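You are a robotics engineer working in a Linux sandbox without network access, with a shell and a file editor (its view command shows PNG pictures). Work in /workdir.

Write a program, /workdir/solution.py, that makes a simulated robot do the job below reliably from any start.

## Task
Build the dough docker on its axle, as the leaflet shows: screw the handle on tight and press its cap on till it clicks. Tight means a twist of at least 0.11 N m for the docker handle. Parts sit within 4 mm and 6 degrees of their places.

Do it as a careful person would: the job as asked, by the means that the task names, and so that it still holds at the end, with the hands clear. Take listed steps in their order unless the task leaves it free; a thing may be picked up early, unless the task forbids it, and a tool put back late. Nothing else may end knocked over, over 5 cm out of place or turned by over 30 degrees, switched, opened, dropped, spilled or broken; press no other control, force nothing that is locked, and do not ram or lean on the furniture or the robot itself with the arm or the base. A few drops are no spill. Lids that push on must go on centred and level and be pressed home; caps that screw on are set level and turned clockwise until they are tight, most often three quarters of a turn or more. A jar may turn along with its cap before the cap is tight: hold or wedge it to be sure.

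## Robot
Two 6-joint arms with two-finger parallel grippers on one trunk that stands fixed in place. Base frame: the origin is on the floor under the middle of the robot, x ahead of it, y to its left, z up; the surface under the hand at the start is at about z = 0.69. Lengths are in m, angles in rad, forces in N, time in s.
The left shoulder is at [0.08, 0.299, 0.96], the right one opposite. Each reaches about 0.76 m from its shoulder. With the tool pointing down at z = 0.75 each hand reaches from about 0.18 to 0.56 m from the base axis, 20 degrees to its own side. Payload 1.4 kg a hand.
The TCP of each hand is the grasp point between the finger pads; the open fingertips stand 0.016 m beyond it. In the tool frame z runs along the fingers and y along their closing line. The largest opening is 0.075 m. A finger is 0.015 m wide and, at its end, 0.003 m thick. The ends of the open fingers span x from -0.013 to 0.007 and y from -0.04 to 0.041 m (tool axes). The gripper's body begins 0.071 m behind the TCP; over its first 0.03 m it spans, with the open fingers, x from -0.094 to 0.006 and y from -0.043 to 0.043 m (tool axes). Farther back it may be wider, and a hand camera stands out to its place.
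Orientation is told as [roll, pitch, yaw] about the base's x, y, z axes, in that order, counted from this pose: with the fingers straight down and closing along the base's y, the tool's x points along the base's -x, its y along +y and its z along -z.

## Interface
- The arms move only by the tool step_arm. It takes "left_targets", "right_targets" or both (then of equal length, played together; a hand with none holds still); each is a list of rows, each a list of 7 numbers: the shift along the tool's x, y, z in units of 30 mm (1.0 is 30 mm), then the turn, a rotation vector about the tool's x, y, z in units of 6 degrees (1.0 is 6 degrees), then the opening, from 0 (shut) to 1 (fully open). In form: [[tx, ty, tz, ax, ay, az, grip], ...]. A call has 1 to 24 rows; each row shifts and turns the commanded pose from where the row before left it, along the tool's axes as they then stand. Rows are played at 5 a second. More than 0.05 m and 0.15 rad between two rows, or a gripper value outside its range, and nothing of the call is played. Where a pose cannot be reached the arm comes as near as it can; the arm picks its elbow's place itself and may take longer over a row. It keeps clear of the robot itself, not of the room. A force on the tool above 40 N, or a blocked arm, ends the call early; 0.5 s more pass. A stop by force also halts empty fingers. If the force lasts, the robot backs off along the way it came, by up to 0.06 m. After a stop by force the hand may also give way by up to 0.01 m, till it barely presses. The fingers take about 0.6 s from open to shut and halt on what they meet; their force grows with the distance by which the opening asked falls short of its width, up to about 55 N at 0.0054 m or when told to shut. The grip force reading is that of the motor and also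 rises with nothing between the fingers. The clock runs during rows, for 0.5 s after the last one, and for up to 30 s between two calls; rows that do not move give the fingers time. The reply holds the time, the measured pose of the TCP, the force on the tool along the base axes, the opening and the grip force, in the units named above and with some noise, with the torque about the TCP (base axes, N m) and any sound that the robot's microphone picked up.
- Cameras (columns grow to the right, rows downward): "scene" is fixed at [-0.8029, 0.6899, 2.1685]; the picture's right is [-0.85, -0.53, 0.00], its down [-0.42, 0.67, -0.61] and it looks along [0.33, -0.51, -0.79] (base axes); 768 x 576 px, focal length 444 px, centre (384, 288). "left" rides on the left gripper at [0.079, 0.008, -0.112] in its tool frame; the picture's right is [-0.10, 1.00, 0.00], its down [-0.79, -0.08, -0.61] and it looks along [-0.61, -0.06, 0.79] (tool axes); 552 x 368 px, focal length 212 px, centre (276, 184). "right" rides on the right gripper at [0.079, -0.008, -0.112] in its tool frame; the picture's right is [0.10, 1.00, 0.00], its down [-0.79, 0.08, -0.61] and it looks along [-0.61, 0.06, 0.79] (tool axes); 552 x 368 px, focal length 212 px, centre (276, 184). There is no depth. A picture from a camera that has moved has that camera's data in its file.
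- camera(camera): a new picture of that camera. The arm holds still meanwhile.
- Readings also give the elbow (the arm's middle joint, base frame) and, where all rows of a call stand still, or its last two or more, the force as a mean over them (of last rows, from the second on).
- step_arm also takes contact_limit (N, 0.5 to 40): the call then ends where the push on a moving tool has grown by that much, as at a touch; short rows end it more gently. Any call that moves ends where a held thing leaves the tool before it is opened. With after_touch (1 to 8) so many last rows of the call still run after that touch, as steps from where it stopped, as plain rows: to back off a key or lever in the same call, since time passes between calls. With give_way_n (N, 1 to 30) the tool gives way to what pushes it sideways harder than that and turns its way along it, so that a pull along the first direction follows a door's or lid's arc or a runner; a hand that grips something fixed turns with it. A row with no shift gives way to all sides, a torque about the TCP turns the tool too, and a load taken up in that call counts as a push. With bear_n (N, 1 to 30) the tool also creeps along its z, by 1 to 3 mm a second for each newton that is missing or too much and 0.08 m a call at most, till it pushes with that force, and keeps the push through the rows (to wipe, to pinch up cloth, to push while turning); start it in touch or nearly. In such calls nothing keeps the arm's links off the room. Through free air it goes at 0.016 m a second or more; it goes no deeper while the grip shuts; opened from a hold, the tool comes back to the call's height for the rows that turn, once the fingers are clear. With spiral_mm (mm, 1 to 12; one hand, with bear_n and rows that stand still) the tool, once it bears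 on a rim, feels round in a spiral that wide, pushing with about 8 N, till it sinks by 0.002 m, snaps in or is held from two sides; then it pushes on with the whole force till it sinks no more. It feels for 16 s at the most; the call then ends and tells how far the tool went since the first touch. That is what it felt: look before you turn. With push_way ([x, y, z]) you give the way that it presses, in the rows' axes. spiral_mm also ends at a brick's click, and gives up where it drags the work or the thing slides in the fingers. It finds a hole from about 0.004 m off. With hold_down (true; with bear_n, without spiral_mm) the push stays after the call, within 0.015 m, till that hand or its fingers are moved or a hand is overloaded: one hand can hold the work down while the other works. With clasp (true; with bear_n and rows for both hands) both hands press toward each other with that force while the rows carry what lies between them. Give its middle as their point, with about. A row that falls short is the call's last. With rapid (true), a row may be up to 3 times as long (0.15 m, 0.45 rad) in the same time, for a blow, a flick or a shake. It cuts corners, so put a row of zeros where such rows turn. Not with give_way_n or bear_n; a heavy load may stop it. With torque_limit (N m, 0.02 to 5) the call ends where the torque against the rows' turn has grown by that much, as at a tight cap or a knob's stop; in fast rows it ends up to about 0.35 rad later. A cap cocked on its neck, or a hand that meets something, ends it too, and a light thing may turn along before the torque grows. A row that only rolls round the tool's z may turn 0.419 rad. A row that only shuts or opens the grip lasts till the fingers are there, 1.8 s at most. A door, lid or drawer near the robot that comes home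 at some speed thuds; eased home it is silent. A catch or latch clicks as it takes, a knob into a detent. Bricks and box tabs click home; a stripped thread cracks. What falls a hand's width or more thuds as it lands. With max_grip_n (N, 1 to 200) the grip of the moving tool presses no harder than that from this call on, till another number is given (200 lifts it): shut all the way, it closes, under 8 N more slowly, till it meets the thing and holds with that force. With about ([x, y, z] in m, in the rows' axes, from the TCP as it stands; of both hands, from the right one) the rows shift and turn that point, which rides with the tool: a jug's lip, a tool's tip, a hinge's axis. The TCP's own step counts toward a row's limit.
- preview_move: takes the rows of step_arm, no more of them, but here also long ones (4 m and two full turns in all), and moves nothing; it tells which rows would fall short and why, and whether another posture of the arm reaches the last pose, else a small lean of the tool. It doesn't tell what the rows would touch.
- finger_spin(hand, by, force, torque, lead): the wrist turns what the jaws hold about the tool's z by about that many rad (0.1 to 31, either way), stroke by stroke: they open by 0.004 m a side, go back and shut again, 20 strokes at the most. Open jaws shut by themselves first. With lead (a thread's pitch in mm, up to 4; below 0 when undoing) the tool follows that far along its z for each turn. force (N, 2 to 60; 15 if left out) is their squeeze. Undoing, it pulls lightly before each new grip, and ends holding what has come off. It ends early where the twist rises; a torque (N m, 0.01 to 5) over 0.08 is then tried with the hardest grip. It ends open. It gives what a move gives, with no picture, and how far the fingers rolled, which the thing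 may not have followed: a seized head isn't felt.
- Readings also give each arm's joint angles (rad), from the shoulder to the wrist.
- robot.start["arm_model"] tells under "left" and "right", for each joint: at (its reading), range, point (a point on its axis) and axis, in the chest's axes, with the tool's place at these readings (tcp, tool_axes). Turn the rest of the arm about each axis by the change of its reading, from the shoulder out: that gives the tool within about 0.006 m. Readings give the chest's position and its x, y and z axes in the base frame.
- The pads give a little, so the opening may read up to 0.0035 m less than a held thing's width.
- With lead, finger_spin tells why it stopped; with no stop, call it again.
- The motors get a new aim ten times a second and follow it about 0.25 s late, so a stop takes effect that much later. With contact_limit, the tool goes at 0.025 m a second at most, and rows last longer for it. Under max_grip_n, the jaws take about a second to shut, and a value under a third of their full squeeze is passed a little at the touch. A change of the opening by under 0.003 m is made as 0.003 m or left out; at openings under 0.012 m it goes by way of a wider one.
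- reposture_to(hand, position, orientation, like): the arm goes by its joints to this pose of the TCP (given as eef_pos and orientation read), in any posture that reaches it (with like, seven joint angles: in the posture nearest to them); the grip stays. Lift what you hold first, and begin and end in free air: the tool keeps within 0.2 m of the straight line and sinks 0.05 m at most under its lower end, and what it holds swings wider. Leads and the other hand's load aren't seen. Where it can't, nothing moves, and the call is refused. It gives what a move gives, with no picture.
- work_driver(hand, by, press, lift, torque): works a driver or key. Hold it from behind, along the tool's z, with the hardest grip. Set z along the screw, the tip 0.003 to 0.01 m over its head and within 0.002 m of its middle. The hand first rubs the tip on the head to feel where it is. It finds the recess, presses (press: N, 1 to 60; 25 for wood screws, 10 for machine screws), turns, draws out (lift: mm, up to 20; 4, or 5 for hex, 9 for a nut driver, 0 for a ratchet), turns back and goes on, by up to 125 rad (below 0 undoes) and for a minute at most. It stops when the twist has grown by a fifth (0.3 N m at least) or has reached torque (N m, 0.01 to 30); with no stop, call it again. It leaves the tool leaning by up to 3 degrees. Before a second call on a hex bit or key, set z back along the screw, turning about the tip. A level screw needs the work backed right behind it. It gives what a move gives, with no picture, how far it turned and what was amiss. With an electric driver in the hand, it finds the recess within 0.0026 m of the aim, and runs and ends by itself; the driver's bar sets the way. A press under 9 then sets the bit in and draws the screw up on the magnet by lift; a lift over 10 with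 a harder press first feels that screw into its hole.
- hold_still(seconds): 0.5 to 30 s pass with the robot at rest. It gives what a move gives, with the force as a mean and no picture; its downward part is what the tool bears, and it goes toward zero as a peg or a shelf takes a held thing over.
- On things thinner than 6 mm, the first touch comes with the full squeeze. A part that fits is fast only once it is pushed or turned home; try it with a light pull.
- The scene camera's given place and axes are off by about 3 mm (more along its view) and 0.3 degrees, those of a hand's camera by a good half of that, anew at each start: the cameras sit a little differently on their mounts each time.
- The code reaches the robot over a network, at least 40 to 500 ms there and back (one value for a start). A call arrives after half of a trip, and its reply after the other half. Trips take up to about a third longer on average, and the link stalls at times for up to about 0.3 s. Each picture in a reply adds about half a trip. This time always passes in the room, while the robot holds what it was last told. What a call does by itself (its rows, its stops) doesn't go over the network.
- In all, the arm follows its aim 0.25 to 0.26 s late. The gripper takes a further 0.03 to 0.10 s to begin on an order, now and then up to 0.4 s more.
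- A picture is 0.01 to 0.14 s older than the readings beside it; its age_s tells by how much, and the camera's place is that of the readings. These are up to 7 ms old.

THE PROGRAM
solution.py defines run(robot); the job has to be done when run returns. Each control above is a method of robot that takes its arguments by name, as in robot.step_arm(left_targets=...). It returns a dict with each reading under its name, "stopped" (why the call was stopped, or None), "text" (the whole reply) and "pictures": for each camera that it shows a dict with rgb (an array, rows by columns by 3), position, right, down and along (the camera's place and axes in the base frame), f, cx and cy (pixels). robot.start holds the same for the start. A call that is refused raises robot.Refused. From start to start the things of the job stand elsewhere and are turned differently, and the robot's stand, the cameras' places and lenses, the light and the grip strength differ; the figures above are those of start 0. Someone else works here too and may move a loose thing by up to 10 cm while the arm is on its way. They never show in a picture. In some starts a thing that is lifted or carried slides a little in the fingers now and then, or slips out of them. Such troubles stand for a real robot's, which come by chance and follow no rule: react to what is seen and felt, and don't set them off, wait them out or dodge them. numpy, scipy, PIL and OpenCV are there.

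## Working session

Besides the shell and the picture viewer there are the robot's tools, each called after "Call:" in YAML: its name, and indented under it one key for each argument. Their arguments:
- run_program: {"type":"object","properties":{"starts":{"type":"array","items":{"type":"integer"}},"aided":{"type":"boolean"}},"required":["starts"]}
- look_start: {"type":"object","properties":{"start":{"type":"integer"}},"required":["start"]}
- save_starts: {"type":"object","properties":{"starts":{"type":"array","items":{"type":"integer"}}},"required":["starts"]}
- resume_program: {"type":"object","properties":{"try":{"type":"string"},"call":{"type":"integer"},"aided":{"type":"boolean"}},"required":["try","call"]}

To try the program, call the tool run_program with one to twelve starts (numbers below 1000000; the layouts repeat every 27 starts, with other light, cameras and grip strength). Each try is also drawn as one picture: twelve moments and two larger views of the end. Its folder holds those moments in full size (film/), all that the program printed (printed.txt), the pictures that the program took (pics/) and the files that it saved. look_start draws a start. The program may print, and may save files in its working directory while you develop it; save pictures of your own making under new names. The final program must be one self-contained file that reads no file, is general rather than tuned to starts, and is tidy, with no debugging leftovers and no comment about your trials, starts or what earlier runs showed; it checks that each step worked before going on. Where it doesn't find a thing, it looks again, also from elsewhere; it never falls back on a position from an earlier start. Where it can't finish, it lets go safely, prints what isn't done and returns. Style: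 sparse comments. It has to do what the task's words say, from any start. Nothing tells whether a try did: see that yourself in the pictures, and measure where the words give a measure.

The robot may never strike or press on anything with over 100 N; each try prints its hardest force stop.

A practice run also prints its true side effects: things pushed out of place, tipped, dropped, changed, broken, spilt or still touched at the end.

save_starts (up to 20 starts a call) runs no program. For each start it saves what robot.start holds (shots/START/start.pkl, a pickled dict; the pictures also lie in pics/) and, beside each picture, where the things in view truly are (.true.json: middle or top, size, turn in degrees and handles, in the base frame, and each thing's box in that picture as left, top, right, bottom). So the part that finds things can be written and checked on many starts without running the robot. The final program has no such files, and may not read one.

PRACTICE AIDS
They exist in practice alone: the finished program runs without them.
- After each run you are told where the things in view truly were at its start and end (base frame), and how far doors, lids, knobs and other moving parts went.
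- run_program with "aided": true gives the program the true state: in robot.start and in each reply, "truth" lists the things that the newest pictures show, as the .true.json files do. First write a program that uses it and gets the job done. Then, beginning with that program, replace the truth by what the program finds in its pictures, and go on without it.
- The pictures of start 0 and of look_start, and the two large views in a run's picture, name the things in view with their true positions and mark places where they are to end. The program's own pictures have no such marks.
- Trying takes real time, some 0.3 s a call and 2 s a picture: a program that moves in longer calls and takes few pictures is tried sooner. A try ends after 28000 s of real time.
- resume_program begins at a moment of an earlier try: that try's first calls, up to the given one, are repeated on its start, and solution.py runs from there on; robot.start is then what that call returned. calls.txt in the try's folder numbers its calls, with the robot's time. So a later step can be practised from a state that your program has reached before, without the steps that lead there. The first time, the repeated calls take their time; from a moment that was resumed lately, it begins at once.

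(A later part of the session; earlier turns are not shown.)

```bash
cd /workdir; cat dev/core.py dev/map.py
```

```text
"""Build the dough docker: thread flanges, wheels and spacers on the axle, screw the handle on, press the cap home."""
import itertools
from collections import Counter
from functools import cached_property

import cv2
import numpy as np
from scipy.spatial.transform import Rotation

COUNTER, BOARD = 0.69, 0.702
BOARD_HALF = np.array([0.19, 0.42])
# Heights of the block's top, the axle's collar, its shoulder and its tip.
BLOCK, COLLAR, SHOULDER, TIP = BOARD + np.array([0.045, 0.0725, 0.205, 0.217])
UP = np.array([0.0, 0.0, 1.0])
DOWN = np.diag([-1.0, 1.0, -1.0])
OPENING, TOUCH = 0.075, 4.0


class Trouble(Exception):
    """A step did not work."""


class Dropped(Trouble):
    """The held thing is gone."""

    def __init__(self, kind, place):
        super().__init__(f'the {kind} slipped out of the fingers')
        self.place = place


def rot(v):
    return cv2.Rodrigues(np.asarray(v, float))[0]


def turn_of(R):
    return Rotation.from_matrix(R).as_rotvec()


def cross(a, b):
    return a[..., [1, 2, 0]] * b[..., [2, 0, 1]] - a[..., [2, 0, 1]] * b[..., [1, 2, 0]]


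def norm(v):
    return np.linalg.norm(v, axis=-1)


def wrap(angle, period=2 * np.pi):
    return (angle + period / 2) % period - period / 2


def heading(yaw):
    return np.array([np.cos(yaw), np.sin(yaw), 0.0])


def bearing(arm, p):
    return np.arctan2(*(p - arm.base)[1::-1])


def tool(yaw, lean, roll=0.0):
    """Tool axes with the fingers leaning toward the heading; without roll their closing line is level."""
    return rot([0, 0, yaw]) @ rot([roll, 0, 0]) @ rot([0, -lean, 0]) @ DOWN


def camera_axes(shot):
    u, _, v = np.linalg.svd(np.array([shot['right'], shot['down'], shot['along']]).T)
    return u @ v


class Arm:
    """One arm: its kinematics, a learnt model of where the hand truly is, and moves that lead the joints' friction."""

    JOINTS = [0, 1, 3, 4, 5, 6]
    # A sliding joint trails its command by FRICTION and by STRAIN for each N m of load, give or take SCATTER.
    FRICTION = np.array([5.2, 4.5, 8.7, 14.5, 12, 12.8]) * 1e-3
    STRAIN = np.array([0, 2.5, 1.25, 0, 0, 0]) * 1e-3
    SAG = np.array([0, -0.3, -0.7, -1, 0, 0]) * 1e-3
    SCATTER = np.array([3, 3.8, 5.3, 5.5, 3.8, 4]) * 1e-3
    DRIFT = np.diag(np.repeat([5e-5, 1.2e-4], 3) ** 2)
    BACKLASH = np.array([-2.2, -1.2, 0, -0.8, -2.7, -3.3]) * 1e-3
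    LEVERS = np.array([1, 1, 1, 0.2, 0.2, 0.2])
    TERMS = 54

    def __init__(self, robot, side):
        self.robot, self.side = robot, side
        start = robot.start
        model = start['arm_model'][side]
        chest, origin = np.array(start['chest axes']).T, np.array(start['chest position'])
        self.zero = np.array(model['at'])[self.JOINTS]
        self.limits = np.array(model['range'])[self.JOINTS]
        self.points = np.array(model['point'])[self.JOINTS] @ chest.T + origin
        axes = np.array(model['axis'])[self.JOINTS] @ chest.T
        self.axes = axes / norm(axes)[:, None]
        self.tcp = chest @ np.array(model['tcp']) + origin
        self.tcp_axes = rot(turn_of(chest @ np.array(model['tool_axes']).T))
        shot = start['pictures'][side]
        self.eye = (np.array(shot['position']) - self.tcp) @ self.tcp_axes
        self.eye_axes = self.tcp_axes.T @ camera_axes(shot)
        self.base = self.points[0]
        self.theta = np.zeros(self.TERMS)
        self.q, self.play = self.zero.copy(), np.zeros(6)
        self.grip, self.held, self.covered, self.clicks = 1.0, None, [None], 0
        self.read(start)
        self.restart(0.005)
        self.trace = []  #D

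    def restart(self, spread=0.02):
        """Take the command to be about where the arm is."""
        self.anchor, _, J, _ = self.chain(self.q)
        self.aim, self.doubt = self.q, J @ J.T * spread ** 2

    def chain(self, q):
        """Tool pose, Jacobian and joint places for the readings q."""
        R, t = np.eye(3), np.zeros(3)
        points, axes = np.empty((6, 3)), np.empty((6, 3))
        for i in range(6):
            points[i], axes[i] = R @ self.points[i] + t, R @ self.axes[i]
            R = R @ rot(self.axes[i] * (q[i] - self.zero[i]))
            t = points[i] - R @ self.points[i]
        p = R @ self.tcp + t
        return p, R @ self.tcp_axes, np.vstack([cross(axes, p - points).T, axes.T]), points

    @staticmethod
    def load(p, R, J, P):
        """The torque of the arm's weight on each joint."""
        masses = np.array([1.0, 1.0, 0.4, 0.35, 0.6])
        centres = np.array([(P[1] + P[2]) / 2, (P[2] + P[3]) / 2, P[4], P[5], p + R @ [-0.04, 0, -0.09]])
        arms = np.triu(np.ones((6, 6)))[:, 1:, None] * (centres - P[:, None])
        return 9.81 * (J[3:].T * cross(masses @ arms, -UP)).sum(1)

    def lead(self, q, way):
        """How far the command lies ahead of joints that slide this way."""
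        load = self.load(*self.chain(q))
        return way * (self.FRICTION + self.STRAIN * np.abs(load)) + self.SAG * load

    def model(self, q, play=0.0):
        """True tool pose, Jacobian, true camera pose and that pose's change with each learnt term."""
        load = self.load(*self.chain(q))
        swing = q - [0, 0.7, 1.4, 0.8, 1.57, 0]
        terms = np.array([np.full(6, 0.04), 0.01 * load, 0.002 * play * np.ones(6), 0.015 * swing, 0.01 * swing ** 2])
        p, R, J, P = self.chain(q + self.BACKLASH * play + (terms * self.theta[:30].reshape(5, 6)).sum(0))
        links = np.array([P[2] - P[1], P[3] - P[2], p - P[3]])
        eye, eye_axes = p + R @ self.eye, R @ self.eye_axes
        shifts = np.vstack([0.008 * np.eye(3), 0.003 * R.T, 0.007 * links])
        turns = np.vstack([0.012 * np.eye(3), 0.012 * R.T, 0.03 * links])
        pivots = np.vstack([[P[0]] * 3, [p] * 3, P[1:4]])
        body = np.vstack([np.hstack([shifts, 0 * shifts]), np.hstack([cross(turns, p - pivots), turns])]).T
        spin = 0.003 * eye_axes.T
        mount = np.vstack([np.hstack([0.0015 * eye_axes.T, 0 * spin]), np.hstack([cross(spin, p - eye), spin])]).T
        twist = body @ self.theta[30:48]
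        p, R = p + twist[:3], rot(twist[3:]) @ R
        eye_axes = R @ self.eye_axes
        eye = p + R @ self.eye + 0.0015 * eye_axes @ self.theta[48:51]
        eye_axes = eye_axes @ rot(0.003 * self.theta[51:])
        return p, R, J, eye, eye_axes, np.hstack([J * row for row in terms] + [body, mount])

    def pose(self):
        return self.model(self.q, self.play)[:2]

    def place_of(self, point):
        p, R = self.pose()
        return p + R @ point

    def yaw(self):
        R = self.pose()[1]
        return np.arctan2(-R[0, 1], R[1, 1])

    def invert(self, p, R, q, forward, margin):
        q = np.array(q, float)
        low, high = self.limits[:, 0] + margin, self.limits[:, 1] - margin
        low[2] = 0.35
        for _ in range(25):
            at, axes, J = forward(q)[:3]
            error = self.LEVERS * np.r_[p - at, cv2.Rodrigues(R @ axes.T)[0].ravel()]
            if norm(error) < 2e-5:
                break
            J = J * self.LEVERS[:, None]
            step = J.T @ np.linalg.solve(J @ J.T + 2e-5 * np.eye(6), error)
            moved = np.clip(q + step * min(1, 0.5 / np.abs(step).max()), low, high)
            if np.abs(moved - q).max() < 2e-5:
                break
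            q = moved
        return q, norm(error)

    def solve(self, p, R, seed=None):
        """Readings that truly put the hand at this pose, or None."""
        if seed is None:
            out = p - self.base
            seed = np.array([np.arctan2(out[1], out[0]) * self.axes[0, 2], 0.7, 1.4, 0.8, 1.57, 0])
            seed, miss = self.invert(p, R, seed, self.chain, 0.0)
            if miss > 0.02:
                return None
        q, miss = self.invert(p, R, seed, self.model, 0.04)
        return q if miss < 3e-4 and q[2] > 0.42 else None

    def ease(self, q):
        """How far a posture is from a stretched elbow and from the joints' limits, scaled like a clearance."""
        if q is None:
            return -1.0
        return min(0.08 * (q[2] - 0.5), 0.2 * (np.min([q - self.limits[:, 0], self.limits[:, 1] - q]) - 0.05))

    def blend(self, p, R):
        """The coarse joint readings, refined by a reading of the tool's pose."""
        at, axes, J, _ = self.chain(self.joints)
        J = J * self.LEVERS[:, None]
        return self.joints + np.linalg.solve(J.T @ J + 0.02 * np.eye(6), J.T @ (self.LEVERS * np.r_[p - at, turn_of(R @ axes.T)]))

    def read(self, reply):
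        side = self.side
        self.joints = np.array(reply[side + '_joint angles'])[self.JOINTS]
        q = self.blend(reply[side + '_eef_pos'], Rotation.from_euler('xyz', reply[side + '_orientation']).as_matrix() @ DOWN)
        self.play = np.clip(self.play + (q - self.q) / 0.003, -1, 1)
        self.q, self.reply = q, reply
        self.width = reply[side + '_width']
        self.force = np.array(reply[side + '_contact_force'])
        self.torque = np.array(reply[side + '_ft_torque'])

    def rows(self, aims, grip):
        """step_arm rows that take the commanded pose through these joint aims."""
        rows, last = [], self.aim
        p, R = self.chain(last)[:2]
        for aim in aims:
            at, axes = self.chain(aim)[:2]
            parts = int(max(norm(at - p) / 0.04, norm(turn_of(R.T @ axes)) / 0.13)) + 1
            for k in range(1, parts + 1):
                at, axes = self.chain(last + (aim - last) * k / parts)[:2]
                rows.append([*map(float, (at - p) @ R / 0.03), *map(float, turn_of(R.T @ axes) / np.radians(6)), grip])
                p, R = at, axes
            last = aim
        return rows

    def send(self, rows, **options):
        for first in range(0, len(rows), 24):
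            try:
                self.read(self.robot.step_arm(**{self.side + '_targets': rows[first:first + 24]}, **options))
            except self.robot.Refused as refusal:
                raise Trouble(f'a move was refused ({refusal})') from None
            self.clicks += any('heard' in line and ('snap' in line or 'click' in line) for line in self.reply['text'].splitlines())
            stopped = self.reply['stopped'] or 'out of reach' in self.reply['text']
            if stopped:
                self.restart()
            if self.held and self.width < 0.6 * WIDTHS[self.held.kind]:
                kind, self.held = self.held.kind, None
                raise Dropped(kind, self.pose()[0])
            if stopped:
                return False
        return True

    def follow(self, path, rest=3, idle=0.0, pressing=False, **options):
        """Take the readings along a joint path; the command runs ahead of each joint by its friction."""
        aims, last, turned, way = [], self.q, self.q, np.full(6, idle)
        for q in path:
            ahead = np.where(np.abs(q - last) > 3e-4, np.sign(q - last), way)
            turned, way = np.where(ahead * way < 0, last, turned), ahead
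            if not aims:
                start = last + self.lead(last, way)
                aims += [(self.aim + start) / 2, start] * bool(((start - self.aim) * way).max() > 0.006)
            aims.append(q + self.lead(q, way))
            last = q
        rows, self.aim = self.rows(aims + aims[-1:] * rest, self.grip), aims[-1]
        if not self.send(rows, **options):
            return False
        moved = self.q - turned
        self.learn(np.sign(moved) * (np.abs(moved) > 0.004) * (not pressing and self.force[2] < TOUCH), len(rows))
        return True

    def learn(self, way, rows):
        """Joints that have slid lie at the edge of their friction, which tells how far the commanded pose has drifted."""
        p, _, J, _ = self.chain(self.aim)
        carry, by_joint, slid = np.eye(6), np.linalg.inv(J), way != 0
        carry[:3, 3:] = cross(np.eye(3), p - self.anchor).T
        doubt, H = carry @ self.doubt @ carry.T + rows * self.DRIFT, by_joint[slid]
        gain = doubt @ H.T @ np.linalg.inv(H @ doubt @ H.T + np.diag(self.SCATTER[slid] ** 2))
        self.error = np.where(slid, self.aim - self.q - self.lead(self.q, way), np.nan)  #D
        self.aim = self.aim - by_joint @ gain @ (self.aim - self.q - self.lead(self.q, way))[slid]
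        self.anchor, self.doubt = p, doubt - gain @ H @ doubt

    def line(self, p, R, step=0.008, seed=None):
        """Joint path along the straight line from the present true pose, or None."""
        q = self.q if seed is None else seed
        at, axes = self.model(q)[:2]
        turn = turn_of(R @ axes.T)
        count = int(max(norm(p - at) / step, norm(turn) / (5 * step))) + 1
        path = []
        for k in np.arange(1, count + 1) / count:
            q = self.solve(at + k * (p - at), rot(k * turn) @ axes, q)
            if q is None:
                return None
            path.append(q)
        return path

    def glide(self, p, R, step=0.008, **options):
        path = self.line(p, R, step)
        if path is None:
            raise Trouble('a place is out of reach')
        return self.follow(path, **options)

    def move(self, p, R, step=0.008):
        """Go straight to a pose in free air."""
        for _ in range(3):
            if not self.glide(p, R, step):
                raise Trouble('the hand was stopped')
            if norm(self.pose()[0] - p) < 0.008:
                return
        raise Trouble('the hand falls short')

    def rates(self, point, q):
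        """Where a point of the tool is, and how it moves with each joint."""
        p, R, J = self.model(q, self.play)[:3]
        return p + R @ point, J[:3] + cross(J[3:].T, R @ point).T

    def nudge(self, *steps, **options):
        """Turn waist, shoulder and elbow by these small steps, one after the other."""
        path = [self.q]
        for step in filter(np.any, steps):
            path += list(path[-1] + np.linspace(0, np.r_[step, 0, 0, 0], int(np.abs(step).max() / 0.008) + 2)[1:])
        if not self.follow(path[1:], rest=1, **options):
            raise Trouble('the hand was stopped')

    def centre(self, point, aim, above=0.0, within=0.001):
        """Set waist and elbow so that the shoulder swings a point of the tool through the aim, and wait so far above it."""
        kick = np.zeros(3)
        for _ in range(12):
            before, step = self.q, np.zeros(3)
            for _ in range(3):
                at, J = self.rates(point, before + np.r_[step, 0, 0, 0])
                step += np.linalg.solve(J[:, :3], aim - at)
            levers = norm((J[:2, :3] - np.outer(J[:2, 1] / J[2, 1], J[2, :3])).T)
            self.trace.append('(%.1f %.1f %.1f)' % (*(1e3 * step * levers)[::2], 1e3 * (self.place_of(point) - aim)[2]))  #D
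            step *= np.abs(step) * levers > within * np.array([0.8, 1, 1])
            low = aim[2] + above - self.place_of(point)[2] - J[2, 2] * step[2]
            step[1] = low / J[2, 1] * (not -0.002 - 0.3 * above < low < 0.0015)
            if not step.any():
                break
            stride = step + kick * (kick * step > 0)
            self.nudge(*[stride * [0, 1, 0], stride * [1, 0, 1]][::1 if low > 0 else -1])
            kick = ((self.q - before)[:3] * np.sign(step) < 0.002) * (kick + 0.003 * np.sign(step)) * (step != 0)

    def sink(self, point, z):
        """Lower a point of the tool by the shoulder alone, the others braced; False where it comes to bear above z."""
        lag, skid, limit = 0.0, 0.0, 0.009 + 0.3 * self.lead(self.q, 1)[1]
        for _ in range(12):
            (at, J), before = self.rates(point, self.q), self.q[1]
            if at[2] < z:
                return True
            if lag > limit or skid > 0.001:
                break
            step = np.clip((z - at[2]) / J[2, 1], lag + 0.005, limit + 0.006)
            self.nudge(np.array([0, step, 0]), idle=-0.5 * np.sign(J[2]) * [0, 0, 1, 1, 0, 0], pressing=True)
            lag, moved = max(before + step - self.q[1], 0), self.place_of(point) - at
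            skid += (moved[2] > -0.0005) * max(moved @ heading(bearing(self, at)), 0)
            self.trace.append('%.1f/%.0f/%.1f/[%s]' % (1e3 * (self.place_of(point)[2] - z), 1e3 * lag, self.force[2], ' '.join('%.1f' % x for x in 1e3 * (self.place_of(point) - at)[:2])))  #D
        return False

    def fingertip(self):
        """The lowest corner of the fingers, in the tool's frame."""
        corners = np.vstack([(Picture.FINGER[:3] + [0, self.width / 2, 0]) * [1, sign, 1] for sign in (-1, 1)])
        return corners[np.argmin(corners @ self.pose()[1][2])]

    def push(self, force):
        """Press straight down with this force, then ease off."""
        for newtons in (force, 1):
            way = [float(x) for x in -self.pose()[1][2]]
            self.send([[0.0] * 6 + [self.grip]] * 8, bear_n=newtons, push_way=way)
        self.restart()

    def jaws(self, width, **options):
        self.grip = float(np.clip(width / OPENING, 0, 1))
        self.send([[0.0] * 6 + [self.grip]] * 2, **options)

    def release(self, width):
        self.held = None
        self.jaws(width)

    def shoot(self):
        shot = self.robot.camera(camera=self.side)['pictures'][self.side]
        R = camera_axes(shot) @ self.eye_axes.T
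        return Picture(shot, self, self.blend(shot['position'] - R @ self.eye, R))


class Picture:
    """A hand camera's picture with the pose that the arm's model gives for it."""

    FINGER = np.array([[.0045, 0, .017], [-.002, 0, .017], [.0045, .003, .017], [.005, .011, -.012], [.005, 0, -.012],
                       [-.016, 0, -.008], [-.016, .011, -.008], [.005, .028, -.034], [.005, 0, -.06],
                       [-.012, .038, -.06], [-.06, 0, -.06], [.005, .02, -.06]])

    def __init__(self, shot, arm, q):
        self.rgb = shot['rgb'].astype(np.float32)
        self.f, self.centre = shot['f'], np.array([shot['cx'], shot['cy']]) - 0.5
        self.arm, self.q, self.play = arm, q, arm.play.copy()
        self.seen, self.settled = [], False
        self.place()
        self.free = self.unmasked(arm.width)

    @cached_property
    def edges(self):
        light = np.log(self.rgb + 8)
        return np.tanh((light - smooth(light, self.free, 2.5)) / 0.15) * self.free[..., None]

    @cached_property
    def slopes(self):
        fields = np.dstack([np.log(self.rgb + 8).mean(2), 2 * warmth(self.rgb)])
        return np.dstack(np.gradient(cv2.GaussianBlur(fields, (0, 0), 0.6), axis=(1, 0)))

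    def forget(self):
        self.rgb = self.edges = self.slopes = self.free = None

    def place(self):
        self.tcp, self.tool, self.J, self.p, self.R, self.terms = self.arm.model(self.q, self.play)

    def unmasked(self, width):
        mask = np.zeros(self.rgb.shape[:2], np.uint8)
        for sign in (-1, 1):
            uv = self.pixels(self.tcp + ((self.FINGER + [0, width / 2, 0]) * [1, sign, 1]) @ self.tool.T)
            for part in (uv[:7], uv[3:]):
                cv2.fillConvexPoly(mask, cv2.convexHull(np.round(part).astype(np.int32)), 1)
        mask[255:, 105:460] = 1
        return cv2.dilate(mask, np.ones((7, 7), np.uint8)) == 0

    def hide(self, points):
        if ((points - self.p) @ self.R[:, 2]).min() > 0.01:
            hull = cv2.convexHull(np.round(np.clip(self.pixels(points), -9999, 9999)).astype(np.int32))
            self.free = cv2.fillConvexPoly(self.free.astype(np.uint8), hull, 0) > 0

    def pixels(self, points):
        X = (np.asarray(points) - self.p) @ self.R
        return self.centre + self.f * X[..., :2] / np.maximum(X[..., 2:], 1e-3)

    def rays(self, uv):
        uv = (np.asarray(uv, float) - self.centre) / self.f
        return np.concatenate([uv, np.ones_like(uv[..., :1])], -1) @ self.R.T

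    def hit(self, uv, z):
        d = self.rays(uv)
        return self.p + d * ((z - self.p[2]) / d[..., 2:])

    def shows(self, points):
        u, v = np.moveaxis(np.round(self.pixels(points)).astype(int), -1, 0)
        height, width = self.free.shape
        inside = (u >= 0) & (u < width) & (v >= 0) & (v < height)
        return inside & self.free[v % height, u % width]

    def warmth_at(self, points):
        u, v = np.moveaxis(np.round(self.pixels(points)).astype(int), -1, 0)
        height, width = self.free.shape
        return warmth(self.rgb[v % height, u % width])


class Mark:
    """A thing's place in the map."""

    def __init__(self, kind, p, spread):
        self.kind, self.p = kind, np.array(p, float)
        self.prior, self.spread = self.p.copy(), np.array(spread, float)
        self.here, self.up, self.spin, self.hits, self.failures = True, np.eye(3), 0.0, 0, 0


class Touch:
    """A point of the tool that bears on something of known height."""

    def __init__(self, arm, point, z):
        self.arm, self.q, self.play, self.point, self.z = arm, arm.q, arm.play.copy(), point, z

    def excess(self):
        """How much too high the arm's model has the point, and how that changes with its terms."""
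        p, R, *_, terms = self.arm.model(self.q, self.play)
        return (p + R @ self.point)[2] - self.z, np.r_[UP, cross(R @ self.point, UP)] @ terms[:, :-6]


class Map:
    """Fits both arms' error terms and all marks to every picture and touch so far."""

    JITTER = 0.0012

    def __init__(self, arms):
        self.arms, self.marks, self.pictures, self.touches = arms, [], [], []
        self.cover = np.eye(2 * Arm.TERMS)

    def add(self, kind, p, spread=(0.05, 0.05, 2e-4)):
        mark = Mark(kind, p, spread)
        mark.column = len(self.cover)
        self.marks.append(mark)
        self.cover = np.pad(self.cover, (0, 3))
        self.cover[-3:, -3:] = np.diag(mark.spread ** 2)
        return mark

    def of(self, kind):
        return [m for m in self.marks if m.kind == kind and m.here]

    def record(self, picture, mark, find):
        picture.seen.append((mark, find.uv, 0.6 if mark.kind in SOLIDS else 0.1 + 0.55 * find.misfit))
        mark.hits += 1
        if mark.kind in PERIODS:
            mark.spin = find.spin

    def keep(self, picture):
        self.pictures.append(picture)
        for old in self.pictures[-21:-20]:
            old.forget()
        self.adjust(3 if len(self.pictures) < 15 else 1)

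    def feel(self, touch):
        """Take a touch in, unless it is far off; returns the height that the model still has too much there."""
        if abs(touch.excess()[0]) > 0.008:
            return 0.0
        self.touches.append(touch)
        self.adjust(2)
        return touch.excess()[0]

    def expect(self, picture, marks):
        """Pixels of the marks, their change with all unknowns, and the scatter from the joints' jitter."""
        P = np.array([m.p for m in marks])
        X = (P - picture.p) @ picture.R
        D = picture.f / X[:, 2, None, None] * (picture.R.T[:2] - X[:, :2, None] / X[:, 2, None, None] * picture.R[:, 2])
        by_twist = np.concatenate([-D, cross(D, (P - picture.tcp)[:, None])], 2).reshape(-1, 6)
        A = np.zeros((2 * len(marks), len(self.cover)))
        first = self.arms.index(picture.arm) * Arm.TERMS
        A[:, first:first + Arm.TERMS] = by_twist @ picture.terms
        for i, mark in enumerate(marks):
            A[2 * i:2 * i + 2, mark.column:mark.column + 3] = D[i]
        jitter = self.JITTER * by_twist @ picture.J
        return picture.pixels(P).ravel(), A, jitter @ jitter.T

    def adjust(self, rounds=1):
        for _ in range(rounds):
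            spread = np.concatenate([np.ones(2 * Arm.TERMS)] + [m.spread for m in self.marks])
            H = np.diag(spread ** -2.0)
            g = -np.concatenate([a.theta for a in self.arms] + [m.p - m.prior for m in self.marks]) / spread ** 2
            for picture in self.pictures:
                if not picture.seen:
                    continue
                picture.place()
                marks, uv, sigma = zip(*picture.seen)
                expected, A, jitter = self.expect(picture, marks)
                error, noise = np.ravel(uv) - expected, np.repeat(sigma, 2) ** 2
                rest = noise * np.linalg.solve(jitter + np.diag(noise), error)
                picture.error = error
                if picture.settled:
                    noise = noise * np.repeat(1 + (rest ** 2 / noise).reshape(-1, 2).sum(1) / 8, 2)
                picture.settled = True
                weighted = np.linalg.solve(jitter + np.diag(noise), A).T
                H += weighted @ A
                g += weighted @ error
            for touch in self.touches:
                excess, row = touch.excess()
                terms = self.arms.index(touch.arm) * Arm.TERMS + np.arange(len(row))
                weighted = row / (0.0005 ** 2 + excess ** 2 / 16)
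                H[np.ix_(terms, terms)] += np.outer(weighted, row)
                g[terms] -= weighted * excess
            self.cover = np.linalg.inv(H)
            step = self.cover @ g
            for i, arm in enumerate(self.arms):
                arm.theta = arm.theta + step[i * Arm.TERMS:(i + 1) * Arm.TERMS]
            for mark in self.marks:
                mark.p += step[mark.column:mark.column + 3]
        for picture in self.pictures[-20:]:
            picture.place()

    def match(self, picture, finds):
        """Pairs of find and mark that agree with one another and with what is known."""
        marks = [m for m in self.marks if m.here and (m.p - picture.p) @ picture.R[:, 2] > 0.03]
        if not marks or not finds:
            return {}
        expected, A, jitter = self.expect(picture, marks)
        cover = A @ self.cover @ A.T + 4 * jitter + np.eye(len(A))
        uv = np.array([f.uv for f in finds])
        alike = np.array([[f.kind == m.kind for m in marks] for f in finds])
        index = np.arange(len(marks))

        def gaps(mean, cover, allowed):
            blocks = cover.reshape(len(marks), 2, len(marks), 2)[index, :, index]
            d = uv[:, None] - mean.reshape(-1, 2)
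            return np.where(allowed, np.einsum('fmi,mij,fmj->fm', d, np.linalg.inv(blocks), d), np.inf)

        def grow(i, j):
            mean, C, allowed, pairs, score = expected, cover, alike.copy(), {}, 0.0
            gap = gaps(mean, C, allowed)
            while gap[i, j] < 25:
                pairs[i], score = marks[j], score + 30 - gap[i, j]
                allowed[i], allowed[:, j] = False, False
                two = slice(2 * j, 2 * j + 2)
                gain = C[:, two] @ np.linalg.inv(C[two, two])
                mean, C = mean + gain @ (uv[i] - mean[two]), C - gain @ C[two] + 1e-6 * np.eye(len(C))
                gap = gaps(mean, C, allowed)
                i, j = np.unravel_index(gap.argmin(), gap.shape)
            return score, pairs

        first = gaps(expected, cover, alike)
        seeds = [np.unravel_index(k, first.shape) for k in np.argsort(first, axis=None)[:12]]
        return max((grow(i, j) for i, j in seeds), key=lambda result: result[0])[1]
```

```bash
cd /workdir; cat dev/vis.py dev/solid.py
```

```text
# Outer radius, bore radius and thickness of the flat parts.
SHAPES = {'wheel': (0.0171, 0.0054, 0.009), 'spacer': (0.0129, 0.0053, 0.008),
          'flange': (0.02, 0.0054, 0.009), 'cap': (0.0127, 0.0, 0.012)}
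PIN_RADIUS, PIN_PITCH, BLUE = 0.028, np.pi / 6, -0.24


def reach_of(kind):
    return PIN_RADIUS if kind == 'wheel' else SHAPES[kind][0]


def warmth(rgb):
    return np.log((rgb[..., 0] + 8) / (rgb[..., 2] + 8))


def soft(inside, blur):
    """Share of each pixel that lies where the field is positive."""
    gy, gx = np.gradient(inside)
    return 0.5 + 0.5 * np.tanh(0.85 * inside / (np.hypot(gx, gy) + 1e-9) / blur)


def circle(radius, heights, count=16):
    return np.array([radius * heading(a) + z * UP for a in np.arange(count) * 2 * np.pi / count for z in heights])


def draw_part(kind, eye, rays, spin, blur):
    """Cover of a flat part's faces in a patch of pixels, seen from eye in the part's axes."""
    radius, bore, height = SHAPES[kind]
    slope = (rays[..., 0] + 1j * rays[..., 1]) / np.minimum(rays[..., 2], -0.05)
    mid = eye[0] + 1j * eye[1] - eye[2] * slope
    high, low = mid + slope * height / 2, mid - slope * height / 2
    t = np.clip((high * np.conj(high - low)).real / (np.abs(high - low) ** 2 + 1e-12), 0, 1)
    top = soft(radius - np.abs(high), blur)
    side = np.maximum(soft(radius - np.abs(high + t * (low - high)), blur) - top, 0)
    faces = []
    if kind == 'wheel':
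        back = np.exp(-1j * (np.round((np.angle(mid) - spin) / PIN_PITCH) * PIN_PITCH + spin))
        at, way = mid * back, slope * back
        off = np.abs(at.imag) / np.sqrt(1 + way.imag ** 2)
        out = PIN_RADIUS - at.real + way.real * way.imag * at.imag / (1 + way.imag ** 2)
        inside = np.minimum(0.001 + 0.12 * out - off, out) / np.abs(np.gradient(mid, axis=1))
        pins = (0.5 + 0.5 * np.tanh(0.85 * inside / blur)) * (1 - top) * (1 - side * soft(radius - np.abs(mid), blur))
        side = side * (1 - pins)
        faces.append(pins)
    if bore:
        hole = soft(bore - np.abs(high), blur)
        through = np.minimum(hole, soft(bore - np.abs(low), blur))
        top = top - hole
        faces += [through, hole - through]
    return [top, side] + faces


def smooth(image, weight, sigma):
    """Local mean of the image over the weighted pixels."""
    total = np.dstack([image * weight[..., None], weight]).astype(np.float32)
    total = cv2.GaussianBlur(total, (0, 0), sigma) + 0.003 * np.float32(cv2.mean(total)[:total.shape[2]])
    return total[..., :-1] / (total[..., -1:] + 1e-9)


class Patch:
    """The unmasked pixels round some points, to be explained as coloured layers before a smooth background."""

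    def __init__(self, picture, points):
        self.picture, size = picture, np.array(picture.free.shape[::-1])
        uv = picture.pixels(points)
        low = np.clip(np.floor(uv.min(0) - 3), 0, size - 3).astype(int)
        high = np.clip(np.ceil(uv.max(0) + 4), low + 3, size).astype(int)
        self.box = np.s_[low[1]:high[1], low[0]:high[0]]
        self.uv = np.dstack(np.mgrid[self.box][::-1])
        hull = np.zeros(self.uv.shape[:2], np.uint8)
        cv2.fillConvexPoly(hull, cv2.convexHull(np.round(np.clip(uv - low, -999, 999)).astype(np.int32)), 1)
        self.use = (cv2.dilate(hull, np.ones((5, 5), np.uint8)) > 0) & picture.free[self.box]
        self.size, self.image, self.rays = self.use.sum(), picture.rgb[self.box], picture.rays(self.uv)
        self.sigma = 1.5 + 0.015 * np.sqrt(self.size)

    def draw(self, kind, p, up, spin, blur):
        return draw_part(kind, (self.picture.p - p) @ up, self.rays @ up, spin, blur)

    def explain(self, layers):
        self.ground = np.maximum(1 - sum(layers), 0)
        rest = self.image.copy()
        for cover in (layers[0], self.ground):
            rest -= cover[..., None] * smooth(self.image, np.square(cover * cover) * self.use, self.sigma)
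        A, rest = np.stack([cover[self.use] for cover in layers], 1), rest[self.use]
        self.rest = rest - A @ np.linalg.solve(A.T @ A + 1e-2 * np.eye(A.shape[1]), A.T @ rest)
        return self.rest.ravel()

    def misfit(self):
        """The share of the patch's detail that the layers leave unexplained."""
        rest = np.zeros_like(self.image)
        rest[self.use] = self.rest
        left, detail = [(image - smooth(image, self.use, self.sigma))[self.use].std() for image in (rest, self.image)]
        return left / (detail + 1e-6)

    def colours(self, cover):
        return self.image[self.use & (cover >= 0.8 * cover[self.use].max())]

    def seek(self, layers, reach):
        """How well, and at which shift in pixels, the layers' edges agree best with the picture's."""
        rows, columns = self.box
        edges = np.pad(self.picture.edges, ((reach, reach), (reach, reach), (0, 0)))
        window = edges[rows.start:rows.stop + 2 * reach, columns.start:columns.stop + 2 * reach]
        score = 0.0
        for cover in (sum(layers), layers[0]):
            cover = cover.astype(np.float32)
            pattern = cover - cv2.GaussianBlur(cover, (0, 0), 2.5)
            for channel in cv2.split(window):
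                score = score + cv2.matchTemplate(channel, pattern, cv2.TM_CCORR) ** 2 / (np.square(pattern).sum() + 1)
        _, best, _, place = cv2.minMaxLoc(score)
        return best, np.array(place) - reach


def descend(residual, v, rounds=10):
    """Robust Gauss-Newton on parameters that are scaled to about a pixel each."""
    def cost(r):
        return np.sqrt(1 + (r / 10) ** 2).sum()

    v = np.array(v, float)
    r = residual(v)
    for _ in range(rounds):
        J = np.stack([(residual(v + 0.02 * e) - r) / 0.02 for e in np.eye(len(v))], 1)
        weighted = J.T / np.sqrt(1 + (r / 10) ** 2)
        step = -np.linalg.solve(weighted @ J + 1e-3 * np.eye(len(v)), weighted @ r)
        step *= min(1, 2 / (np.abs(step).max() + 1e-9))
        for stride in (2.0, 0.9, 0.3):
            tried = residual(v + stride * step)
            if cost(tried) < cost(r):
                v, r = v + stride * step, tried
                break
        else:
            break
        if np.abs(step).max() < 0.03:
            break
    residual(v)
    return v


class Find:
    """A thing fitted to a picture near p: in its own plane, or also in distance and in tilt about a given axis."""

    def __init__(self, picture, kind, p, up=np.eye(3), reach=0.004, spin=None, depth=False, hinge=None):
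        self.kind, self.p, self.up, self.spin, self.misfit = kind, p, up, spin or 0.0, 9.0
        bounds = circle(reach_of(kind) + 0.005, (-0.007, 0.007)) @ up.T
        patch = Patch(picture, p + bounds)
        if patch.size < 50:
            return
        distance = norm(p - picture.p)
        pixel = max(distance / picture.f, 0.0007)
        spins = [self.spin] if spin is not None or kind != 'wheel' else np.arange(6) * PIN_PITCH / 6
        tries = [(*patch.seek(patch.draw(kind, p, up, s, 0.9), int(reach / pixel) + 2), s) for s in spins]
        _, shift, spin = max(tries, key=lambda result: result[0])
        ray = picture.rays(picture.pixels(p) + shift)
        p = picture.p + ray * (distance / norm(ray) if depth else (p - picture.p) @ up[:, 2] / (ray @ up[:, 2]))
        patch = self.patch = Patch(picture, p + bounds)
        if patch.size < 50:
            return
        ways = np.array([up[:, 0], up[:, 1], 3 * (p - picture.p) / distance]) * pixel

        def residual(v):
            shape = np.r_[v[2:], 0, 0]
            self.p, self.spin = p + shape[:3] @ ways, spin + 0.05 * v[1]
            self.up = up if hinge is None else rot(0.04 * shape[3] * hinge) @ up
            self.layers = patch.draw(kind, self.p, self.up, self.spin, 0.9 * np.exp(0.3 * v[0]))
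            return np.r_[patch.explain(self.layers), 10 * v[0], 3 * shape[3]]

        descend(residual, np.zeros(4 + depth + (hinge is not None)))
        self.misfit, self.uv = patch.misfit(), picture.pixels(self.p)
        self.colour, self.side = [np.median(patch.colours(cover), 0) for cover in self.layers[:2]]
        ground = patch.colours(patch.ground)
        self.ground = np.median(ground[warmth(ground) >= np.median(warmth(ground))], 0)

    def plausible(self, limit=0.78):
        if self.misfit > limit or warmth(self.ground) - warmth(self.colour) < 0.12:
            return False
        if self.kind == 'spacer':
            return min(warmth(self.colour), warmth(self.side)) < BLUE
        top, side = self.colour.sum() / self.ground.sum(), self.side.sum() / self.ground.sum()
        return -0.3 < warmth(self.colour) < 0.45 and (top < 0.6 or top < 0.9 and side < 0.6 if self.kind == 'cap' else top > 0.6)


def from_above(picture, z, cell=0.002):
    """The picture redrawn on a level plane: colours, validity and the place of each cell."""
    steps = np.arange(-0.48, 0.48, cell, dtype=np.float32)
    places = np.stack(np.meshgrid(picture.p[0] + steps, picture.p[1] + steps, [z]), -1)[:, :, 0]
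    uv = picture.pixels(places).astype(np.float32)
    valid = cv2.remap(picture.free.astype(np.float32), uv, None, cv2.INTER_NEAREST) > 0
    valid &= norm(places - picture.p) < min(0.55, 3.2 * (picture.p[2] - z))
    x, y, width, height = cv2.boundingRect(valid.astype(np.uint8))
    box = np.s_[y:y + max(height, 2), x:x + max(width, 2)]
    return cv2.remap(picture.rgb, uv[box], None, cv2.INTER_LINEAR), valid[box], places[box]


def candidates(picture):
    """Places on the board where a ring of one colour stands out from the wood round it."""
    cell = 0.002
    rgb, valid, places = from_above(picture, BOARD + 0.008, cell)
    fields = (np.dstack([warmth(rgb), np.log(rgb.mean(2) + 8), np.ones(valid.shape)]) * valid[..., None]).astype(np.float32)
    distance = np.hypot(*np.mgrid[-18:19, -18:19]) * cell

    def mean(inner, outer):
        kernel = ((distance >= inner) & (distance <= outer)).astype(np.float32)
        total = cv2.filter2D(fields, -1, kernel / kernel.sum(), borderType=cv2.BORDER_CONSTANT)
        return total[..., 0] / (total[..., 2] + 1e-3), total[..., 1] / (total[..., 2] + 1e-3), total[..., 2]

    found = []
    for kinds, ring, beyond in ((['spacer'], (0.005, 0.012), (0.016, 0.022)), (['cap'], (0, 0.012), (0.016, 0.022)),
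                                (['wheel', 'flange'], (0.007, 0.018), (0.028, 0.036))):
        warm, light, share = mean(*ring)
        around, lit, shown = mean(*beyond)
        if kinds == ['spacer']:
            score = (around - warm - 0.4) * (warm < -0.15)
        elif kinds == ['cap']:
            score = (lit - light - 0.3) * (warm > -0.3) * (around - warm > 0.1)
        else:
            score = (around - warm + 0.5 * (light - lit) - 0.12) * (np.abs(warm) < 0.45) * (lit - light < 0.4)
        score = (score * (share > 0.8) * (shown > 0.55) * (around > 0.12)).astype(np.float32)
        for v, u in np.argwhere((score > 0.05) & (score == cv2.dilate(score, np.ones((19, 19), np.uint8)))):
            if all(norm(places[v, u] - other) > 0.02 for _, other in found):
                found.append((kinds, places[v, u]))
    return found


def pierced(picture, top):
    """Whether a bore shows at this place, which tells a part from the rim of the board."""
    near = top + np.array([[x, y, 0] for x in np.arange(-3, 4) for y in np.arange(-3, 4)]) * 0.002
    uv = picture.pixels(near[:, None] + np.vstack([np.zeros(3), circle(0.011, [0], 8)])).astype(np.float32)
    light = np.log(cv2.remap(picture.rgb[..., 2], uv, None, cv2.INTER_LINEAR, borderMode=cv2.BORDER_REPLICATE) + 8)
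    return (np.sort(light[:, 1:], 1)[:, 1] - light[:, 0]).max() > 0.12


def find_parts(picture, most=40, near=None):
    near = picture.p if near is None else near
    finds = []
    likely = [(kinds, top) for kinds, top in candidates(picture) if len(kinds) == 1 or pierced(picture, top)]
    for kinds, top in sorted(likely, key=lambda c: norm(c[1] - near))[:most]:
        tries = [Find(picture, k, np.r_[top[:2], BOARD + SHAPES[k][2] / 2]) for k in kinds]
        best = min(tries, key=lambda f: f.misfit)
        if best.plausible() and all(norm(best.p - f.p) > 0.015 for f in finds):
            finds.append(best)
    return finds


def square(half, corner, heights):
    return np.array([np.sqrt(2) * (half - corner) * heading(a) + corner * heading(a + b) + z * UP
                     for a in np.pi / 4 + np.arange(4) * np.pi / 2 for b in np.linspace(-1, 1, 4) * np.pi / 4 for z in heights])


# Convex pieces from the top down, each with the weight of its outline.
SOLIDS = {
    'handle': [(circle(0.0076, [0.035]), 1), (circle(0.0076, [0.035, 0.027]), 1), (square(0.0126, 0.0062, [0.027]), 1),
               (square(0.0126, 0.0062, [0.027, -0.029]), 1), (circle(0.012, [-0.029, -0.035]), 0.7)],
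    'tip': [(np.vstack([circle(0.003, [0]), circle(0.004, [-0.002, -0.012])]), 3), (circle(0.0048, [-0.012, -0.04]), 1)],
    'block': [(circle(0.0048, [0.16, 0.0275]), 1), (circle(0.0125, [0.0275]), 1), (square(0.038, 0.0005, [0]), 0.5),
              (square(0.038, 0.0005, [0, -0.045]), 1)]}
SOLIDS['rod'], SOLIDS['mounted'] = SOLIDS['block'][:2], SOLIDS['handle']


def contour(picture, kind, p, axes):
    """Pixels, normals and weights along the visible outlines of a solid's pieces."""
    samples, fronts = [], []
    for points, weight in SOLIDS[kind][::1 if (picture.p - p) @ axes[:, 2] > 0 else -1]:
        uv = picture.pixels(p + points @ axes.T)
        hull = uv[cv2.convexHull(uv.astype(np.float32), returnPoints=False)[:, 0]]
        edges = np.vstack([hull[1:], hull[:1]]) - hull
        lengths = norm(edges) + 1e-9
        inward, ends = edges[:, ::-1] * [-1, 1] / lengths[:, None], np.cumsum(lengths)
        along = (np.arange(60) + 0.5) / 60 * ends[-1]
        k = np.searchsorted(ends, along)
        at = hull[k] + edges[k] * (1 - (ends[k] - along) / lengths[k])[:, None]
        shown = np.full(60, weight * ends[-1])
        for normals, offsets in fronts:
            shown *= np.clip(-(at @ normals.T - offsets).min(1) - 0.2, 0, 1)
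        fronts.append((inward, (inward * hull).sum(1)))
        samples.append(np.column_stack([at, inward[k], shown]))
    samples = np.vstack(samples).astype(np.float32)
    return samples[samples[:, 4] > 0]


def edginess(picture, samples, shifts, faint=0.04):
    """For each shift, how well the picture's edges run along the contour: 0 to 1."""
    uv = (samples[:, :2] + shifts[:, None]).astype(np.float32)
    slopes = cv2.remap(picture.slopes, uv, None, cv2.INTER_CUBIC if len(shifts) == 1 else cv2.INTER_LINEAR)
    normal, other = samples[:, 2], samples[:, 3]
    a, b, c, d = np.moveaxis(slopes, -1, 0)
    across = np.square(a * normal + c * other) + np.square(b * normal + d * other)
    sharp = np.sqrt(across) / (np.sqrt(3 * (a * a + b * b + c * c + d * d) - 2 * across) + faint)
    free = cv2.remap(picture.free.view(np.uint8), uv, None, cv2.INTER_NEAREST)
    return np.where(free, sharp, 0.02 / (0.02 + faint)) @ samples[:, 4] / samples[:, 4].sum()


class Outline:
    """A solid fitted to a picture's edges near p: level, or with a hinge sliding along its axis and tipping about p."""

    def __init__(self, picture, kind, p, up=np.eye(3), reach=0.004, spin=None, hinge=None):
        self.kind, still = kind, np.zeros((1, 2))
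        span = int(reach * picture.f / norm(p - picture.p)) + 1
        shifts = np.mgrid[-span:span + 1, -span:span + 1].reshape(2, -1).T
        shifts = shifts[norm(shifts) <= span]

        def pose(v):
            axes = up if hinge is None else rot(0.04 * v[3] * hinge) @ up
            normal = axes[:, 2] if hinge is None else cross(axes[:, 2], hinge)
            ray = picture.rays(picture.pixels(p) + v[:2])
            return picture.p + ray * ((p - picture.p) @ normal) / (ray @ normal), axes, 0.1 * v[2]

        def score(v, shifts=still, faint=0.15):
            at, axes, turn = pose(v)
            self.samples = contour(picture, kind, at, axes @ rot([0, 0, turn]))
            return edginess(picture, self.samples, shifts, faint)

        tries = []
        for turn, tip in itertools.product(np.arange(8) * np.pi / 16 if spin is None else [spin], [0] if hinge is None else range(-8, 9)):
            scores = score(np.r_[0, 0, turn / 0.1, tip], shifts, 0.04)
            tries.append((scores.max(), np.r_[shifts[scores.argmax()], turn / 0.1, tip]))
        free = np.eye(4)[[True, True, spin is None, hinge is not None]]
        ways = [a + b for a, b in itertools.combinations([0 * free[0], *free, *-free], 2) if (a + b).any()]
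        results = []
        for _, v in sorted(tries, key=lambda t: -t[0])[:2]:
            best = score(v)[0]
            for step in (0.8, 0.3, 0.1):
                for _ in range(8):
                    better, moved = max(((score(v + step * way)[0], v + step * way) for way in ways), key=lambda t: t[0])
                    if better <= best:
                        break
                    best, v = better, moved
            results.append((best, v))
        v = max(results, key=lambda t: t[0])[1]
        self.p, self.up, self.spin = pose(v)
        self.misfit, self.uv = 1 - score(v, faint=0.04)[0], picture.pixels(self.p)


def scan(pictures, kind, z, wood, taken=(), up=np.eye(3)):
    """Where a solid, wooden at these points, stands out best in all the pictures together, and by how much."""
    cell, tile = 0.003, 20
    places = np.stack(np.meshgrid(0.12 + cell * np.arange(200), -0.6 + cell * np.arange(440), [z]), -1)[:, :, 0]
    total, count, strange = np.zeros((3, *places.shape[:2]), np.float32)
    for picture in pictures:
        shown = picture.shows(places) & (norm(places - picture.p) < 0.6)
        scores = np.zeros_like(total)
        for row, column in itertools.product(range(0, 440, tile), range(0, 200, tile)):
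            box = np.s_[row:row + tile, column:column + tile]
            if shown[box].any():
                here = places[box][shown[box]]
                samples = contour(picture, kind, here.mean(0), up)[::3]
                scores[box][shown[box]] = edginess(picture, samples, picture.pixels(here) - picture.pixels(here.mean(0)))
        scores = cv2.dilate(scores, np.ones((3, 3), np.uint8))[..., None]
        total += shown * (scores - smooth(scores, shown, 6))[..., 0]
        count += shown
        strange += shown * (picture.shows(places[:, :, None] + wood) & (picture.warmth_at(places[:, :, None] + wood) < 0.3)).mean(2)
    total = cv2.GaussianBlur(total / (count + 2), (0, 0), 0.8)
    total[strange > 0.2 * count] = 0
    for p, radius in taken:
        total[norm(places[..., :2] - p[:2]) < radius] = 0
    return places.reshape(-1, 3)[total.argmax()], total.max()
```

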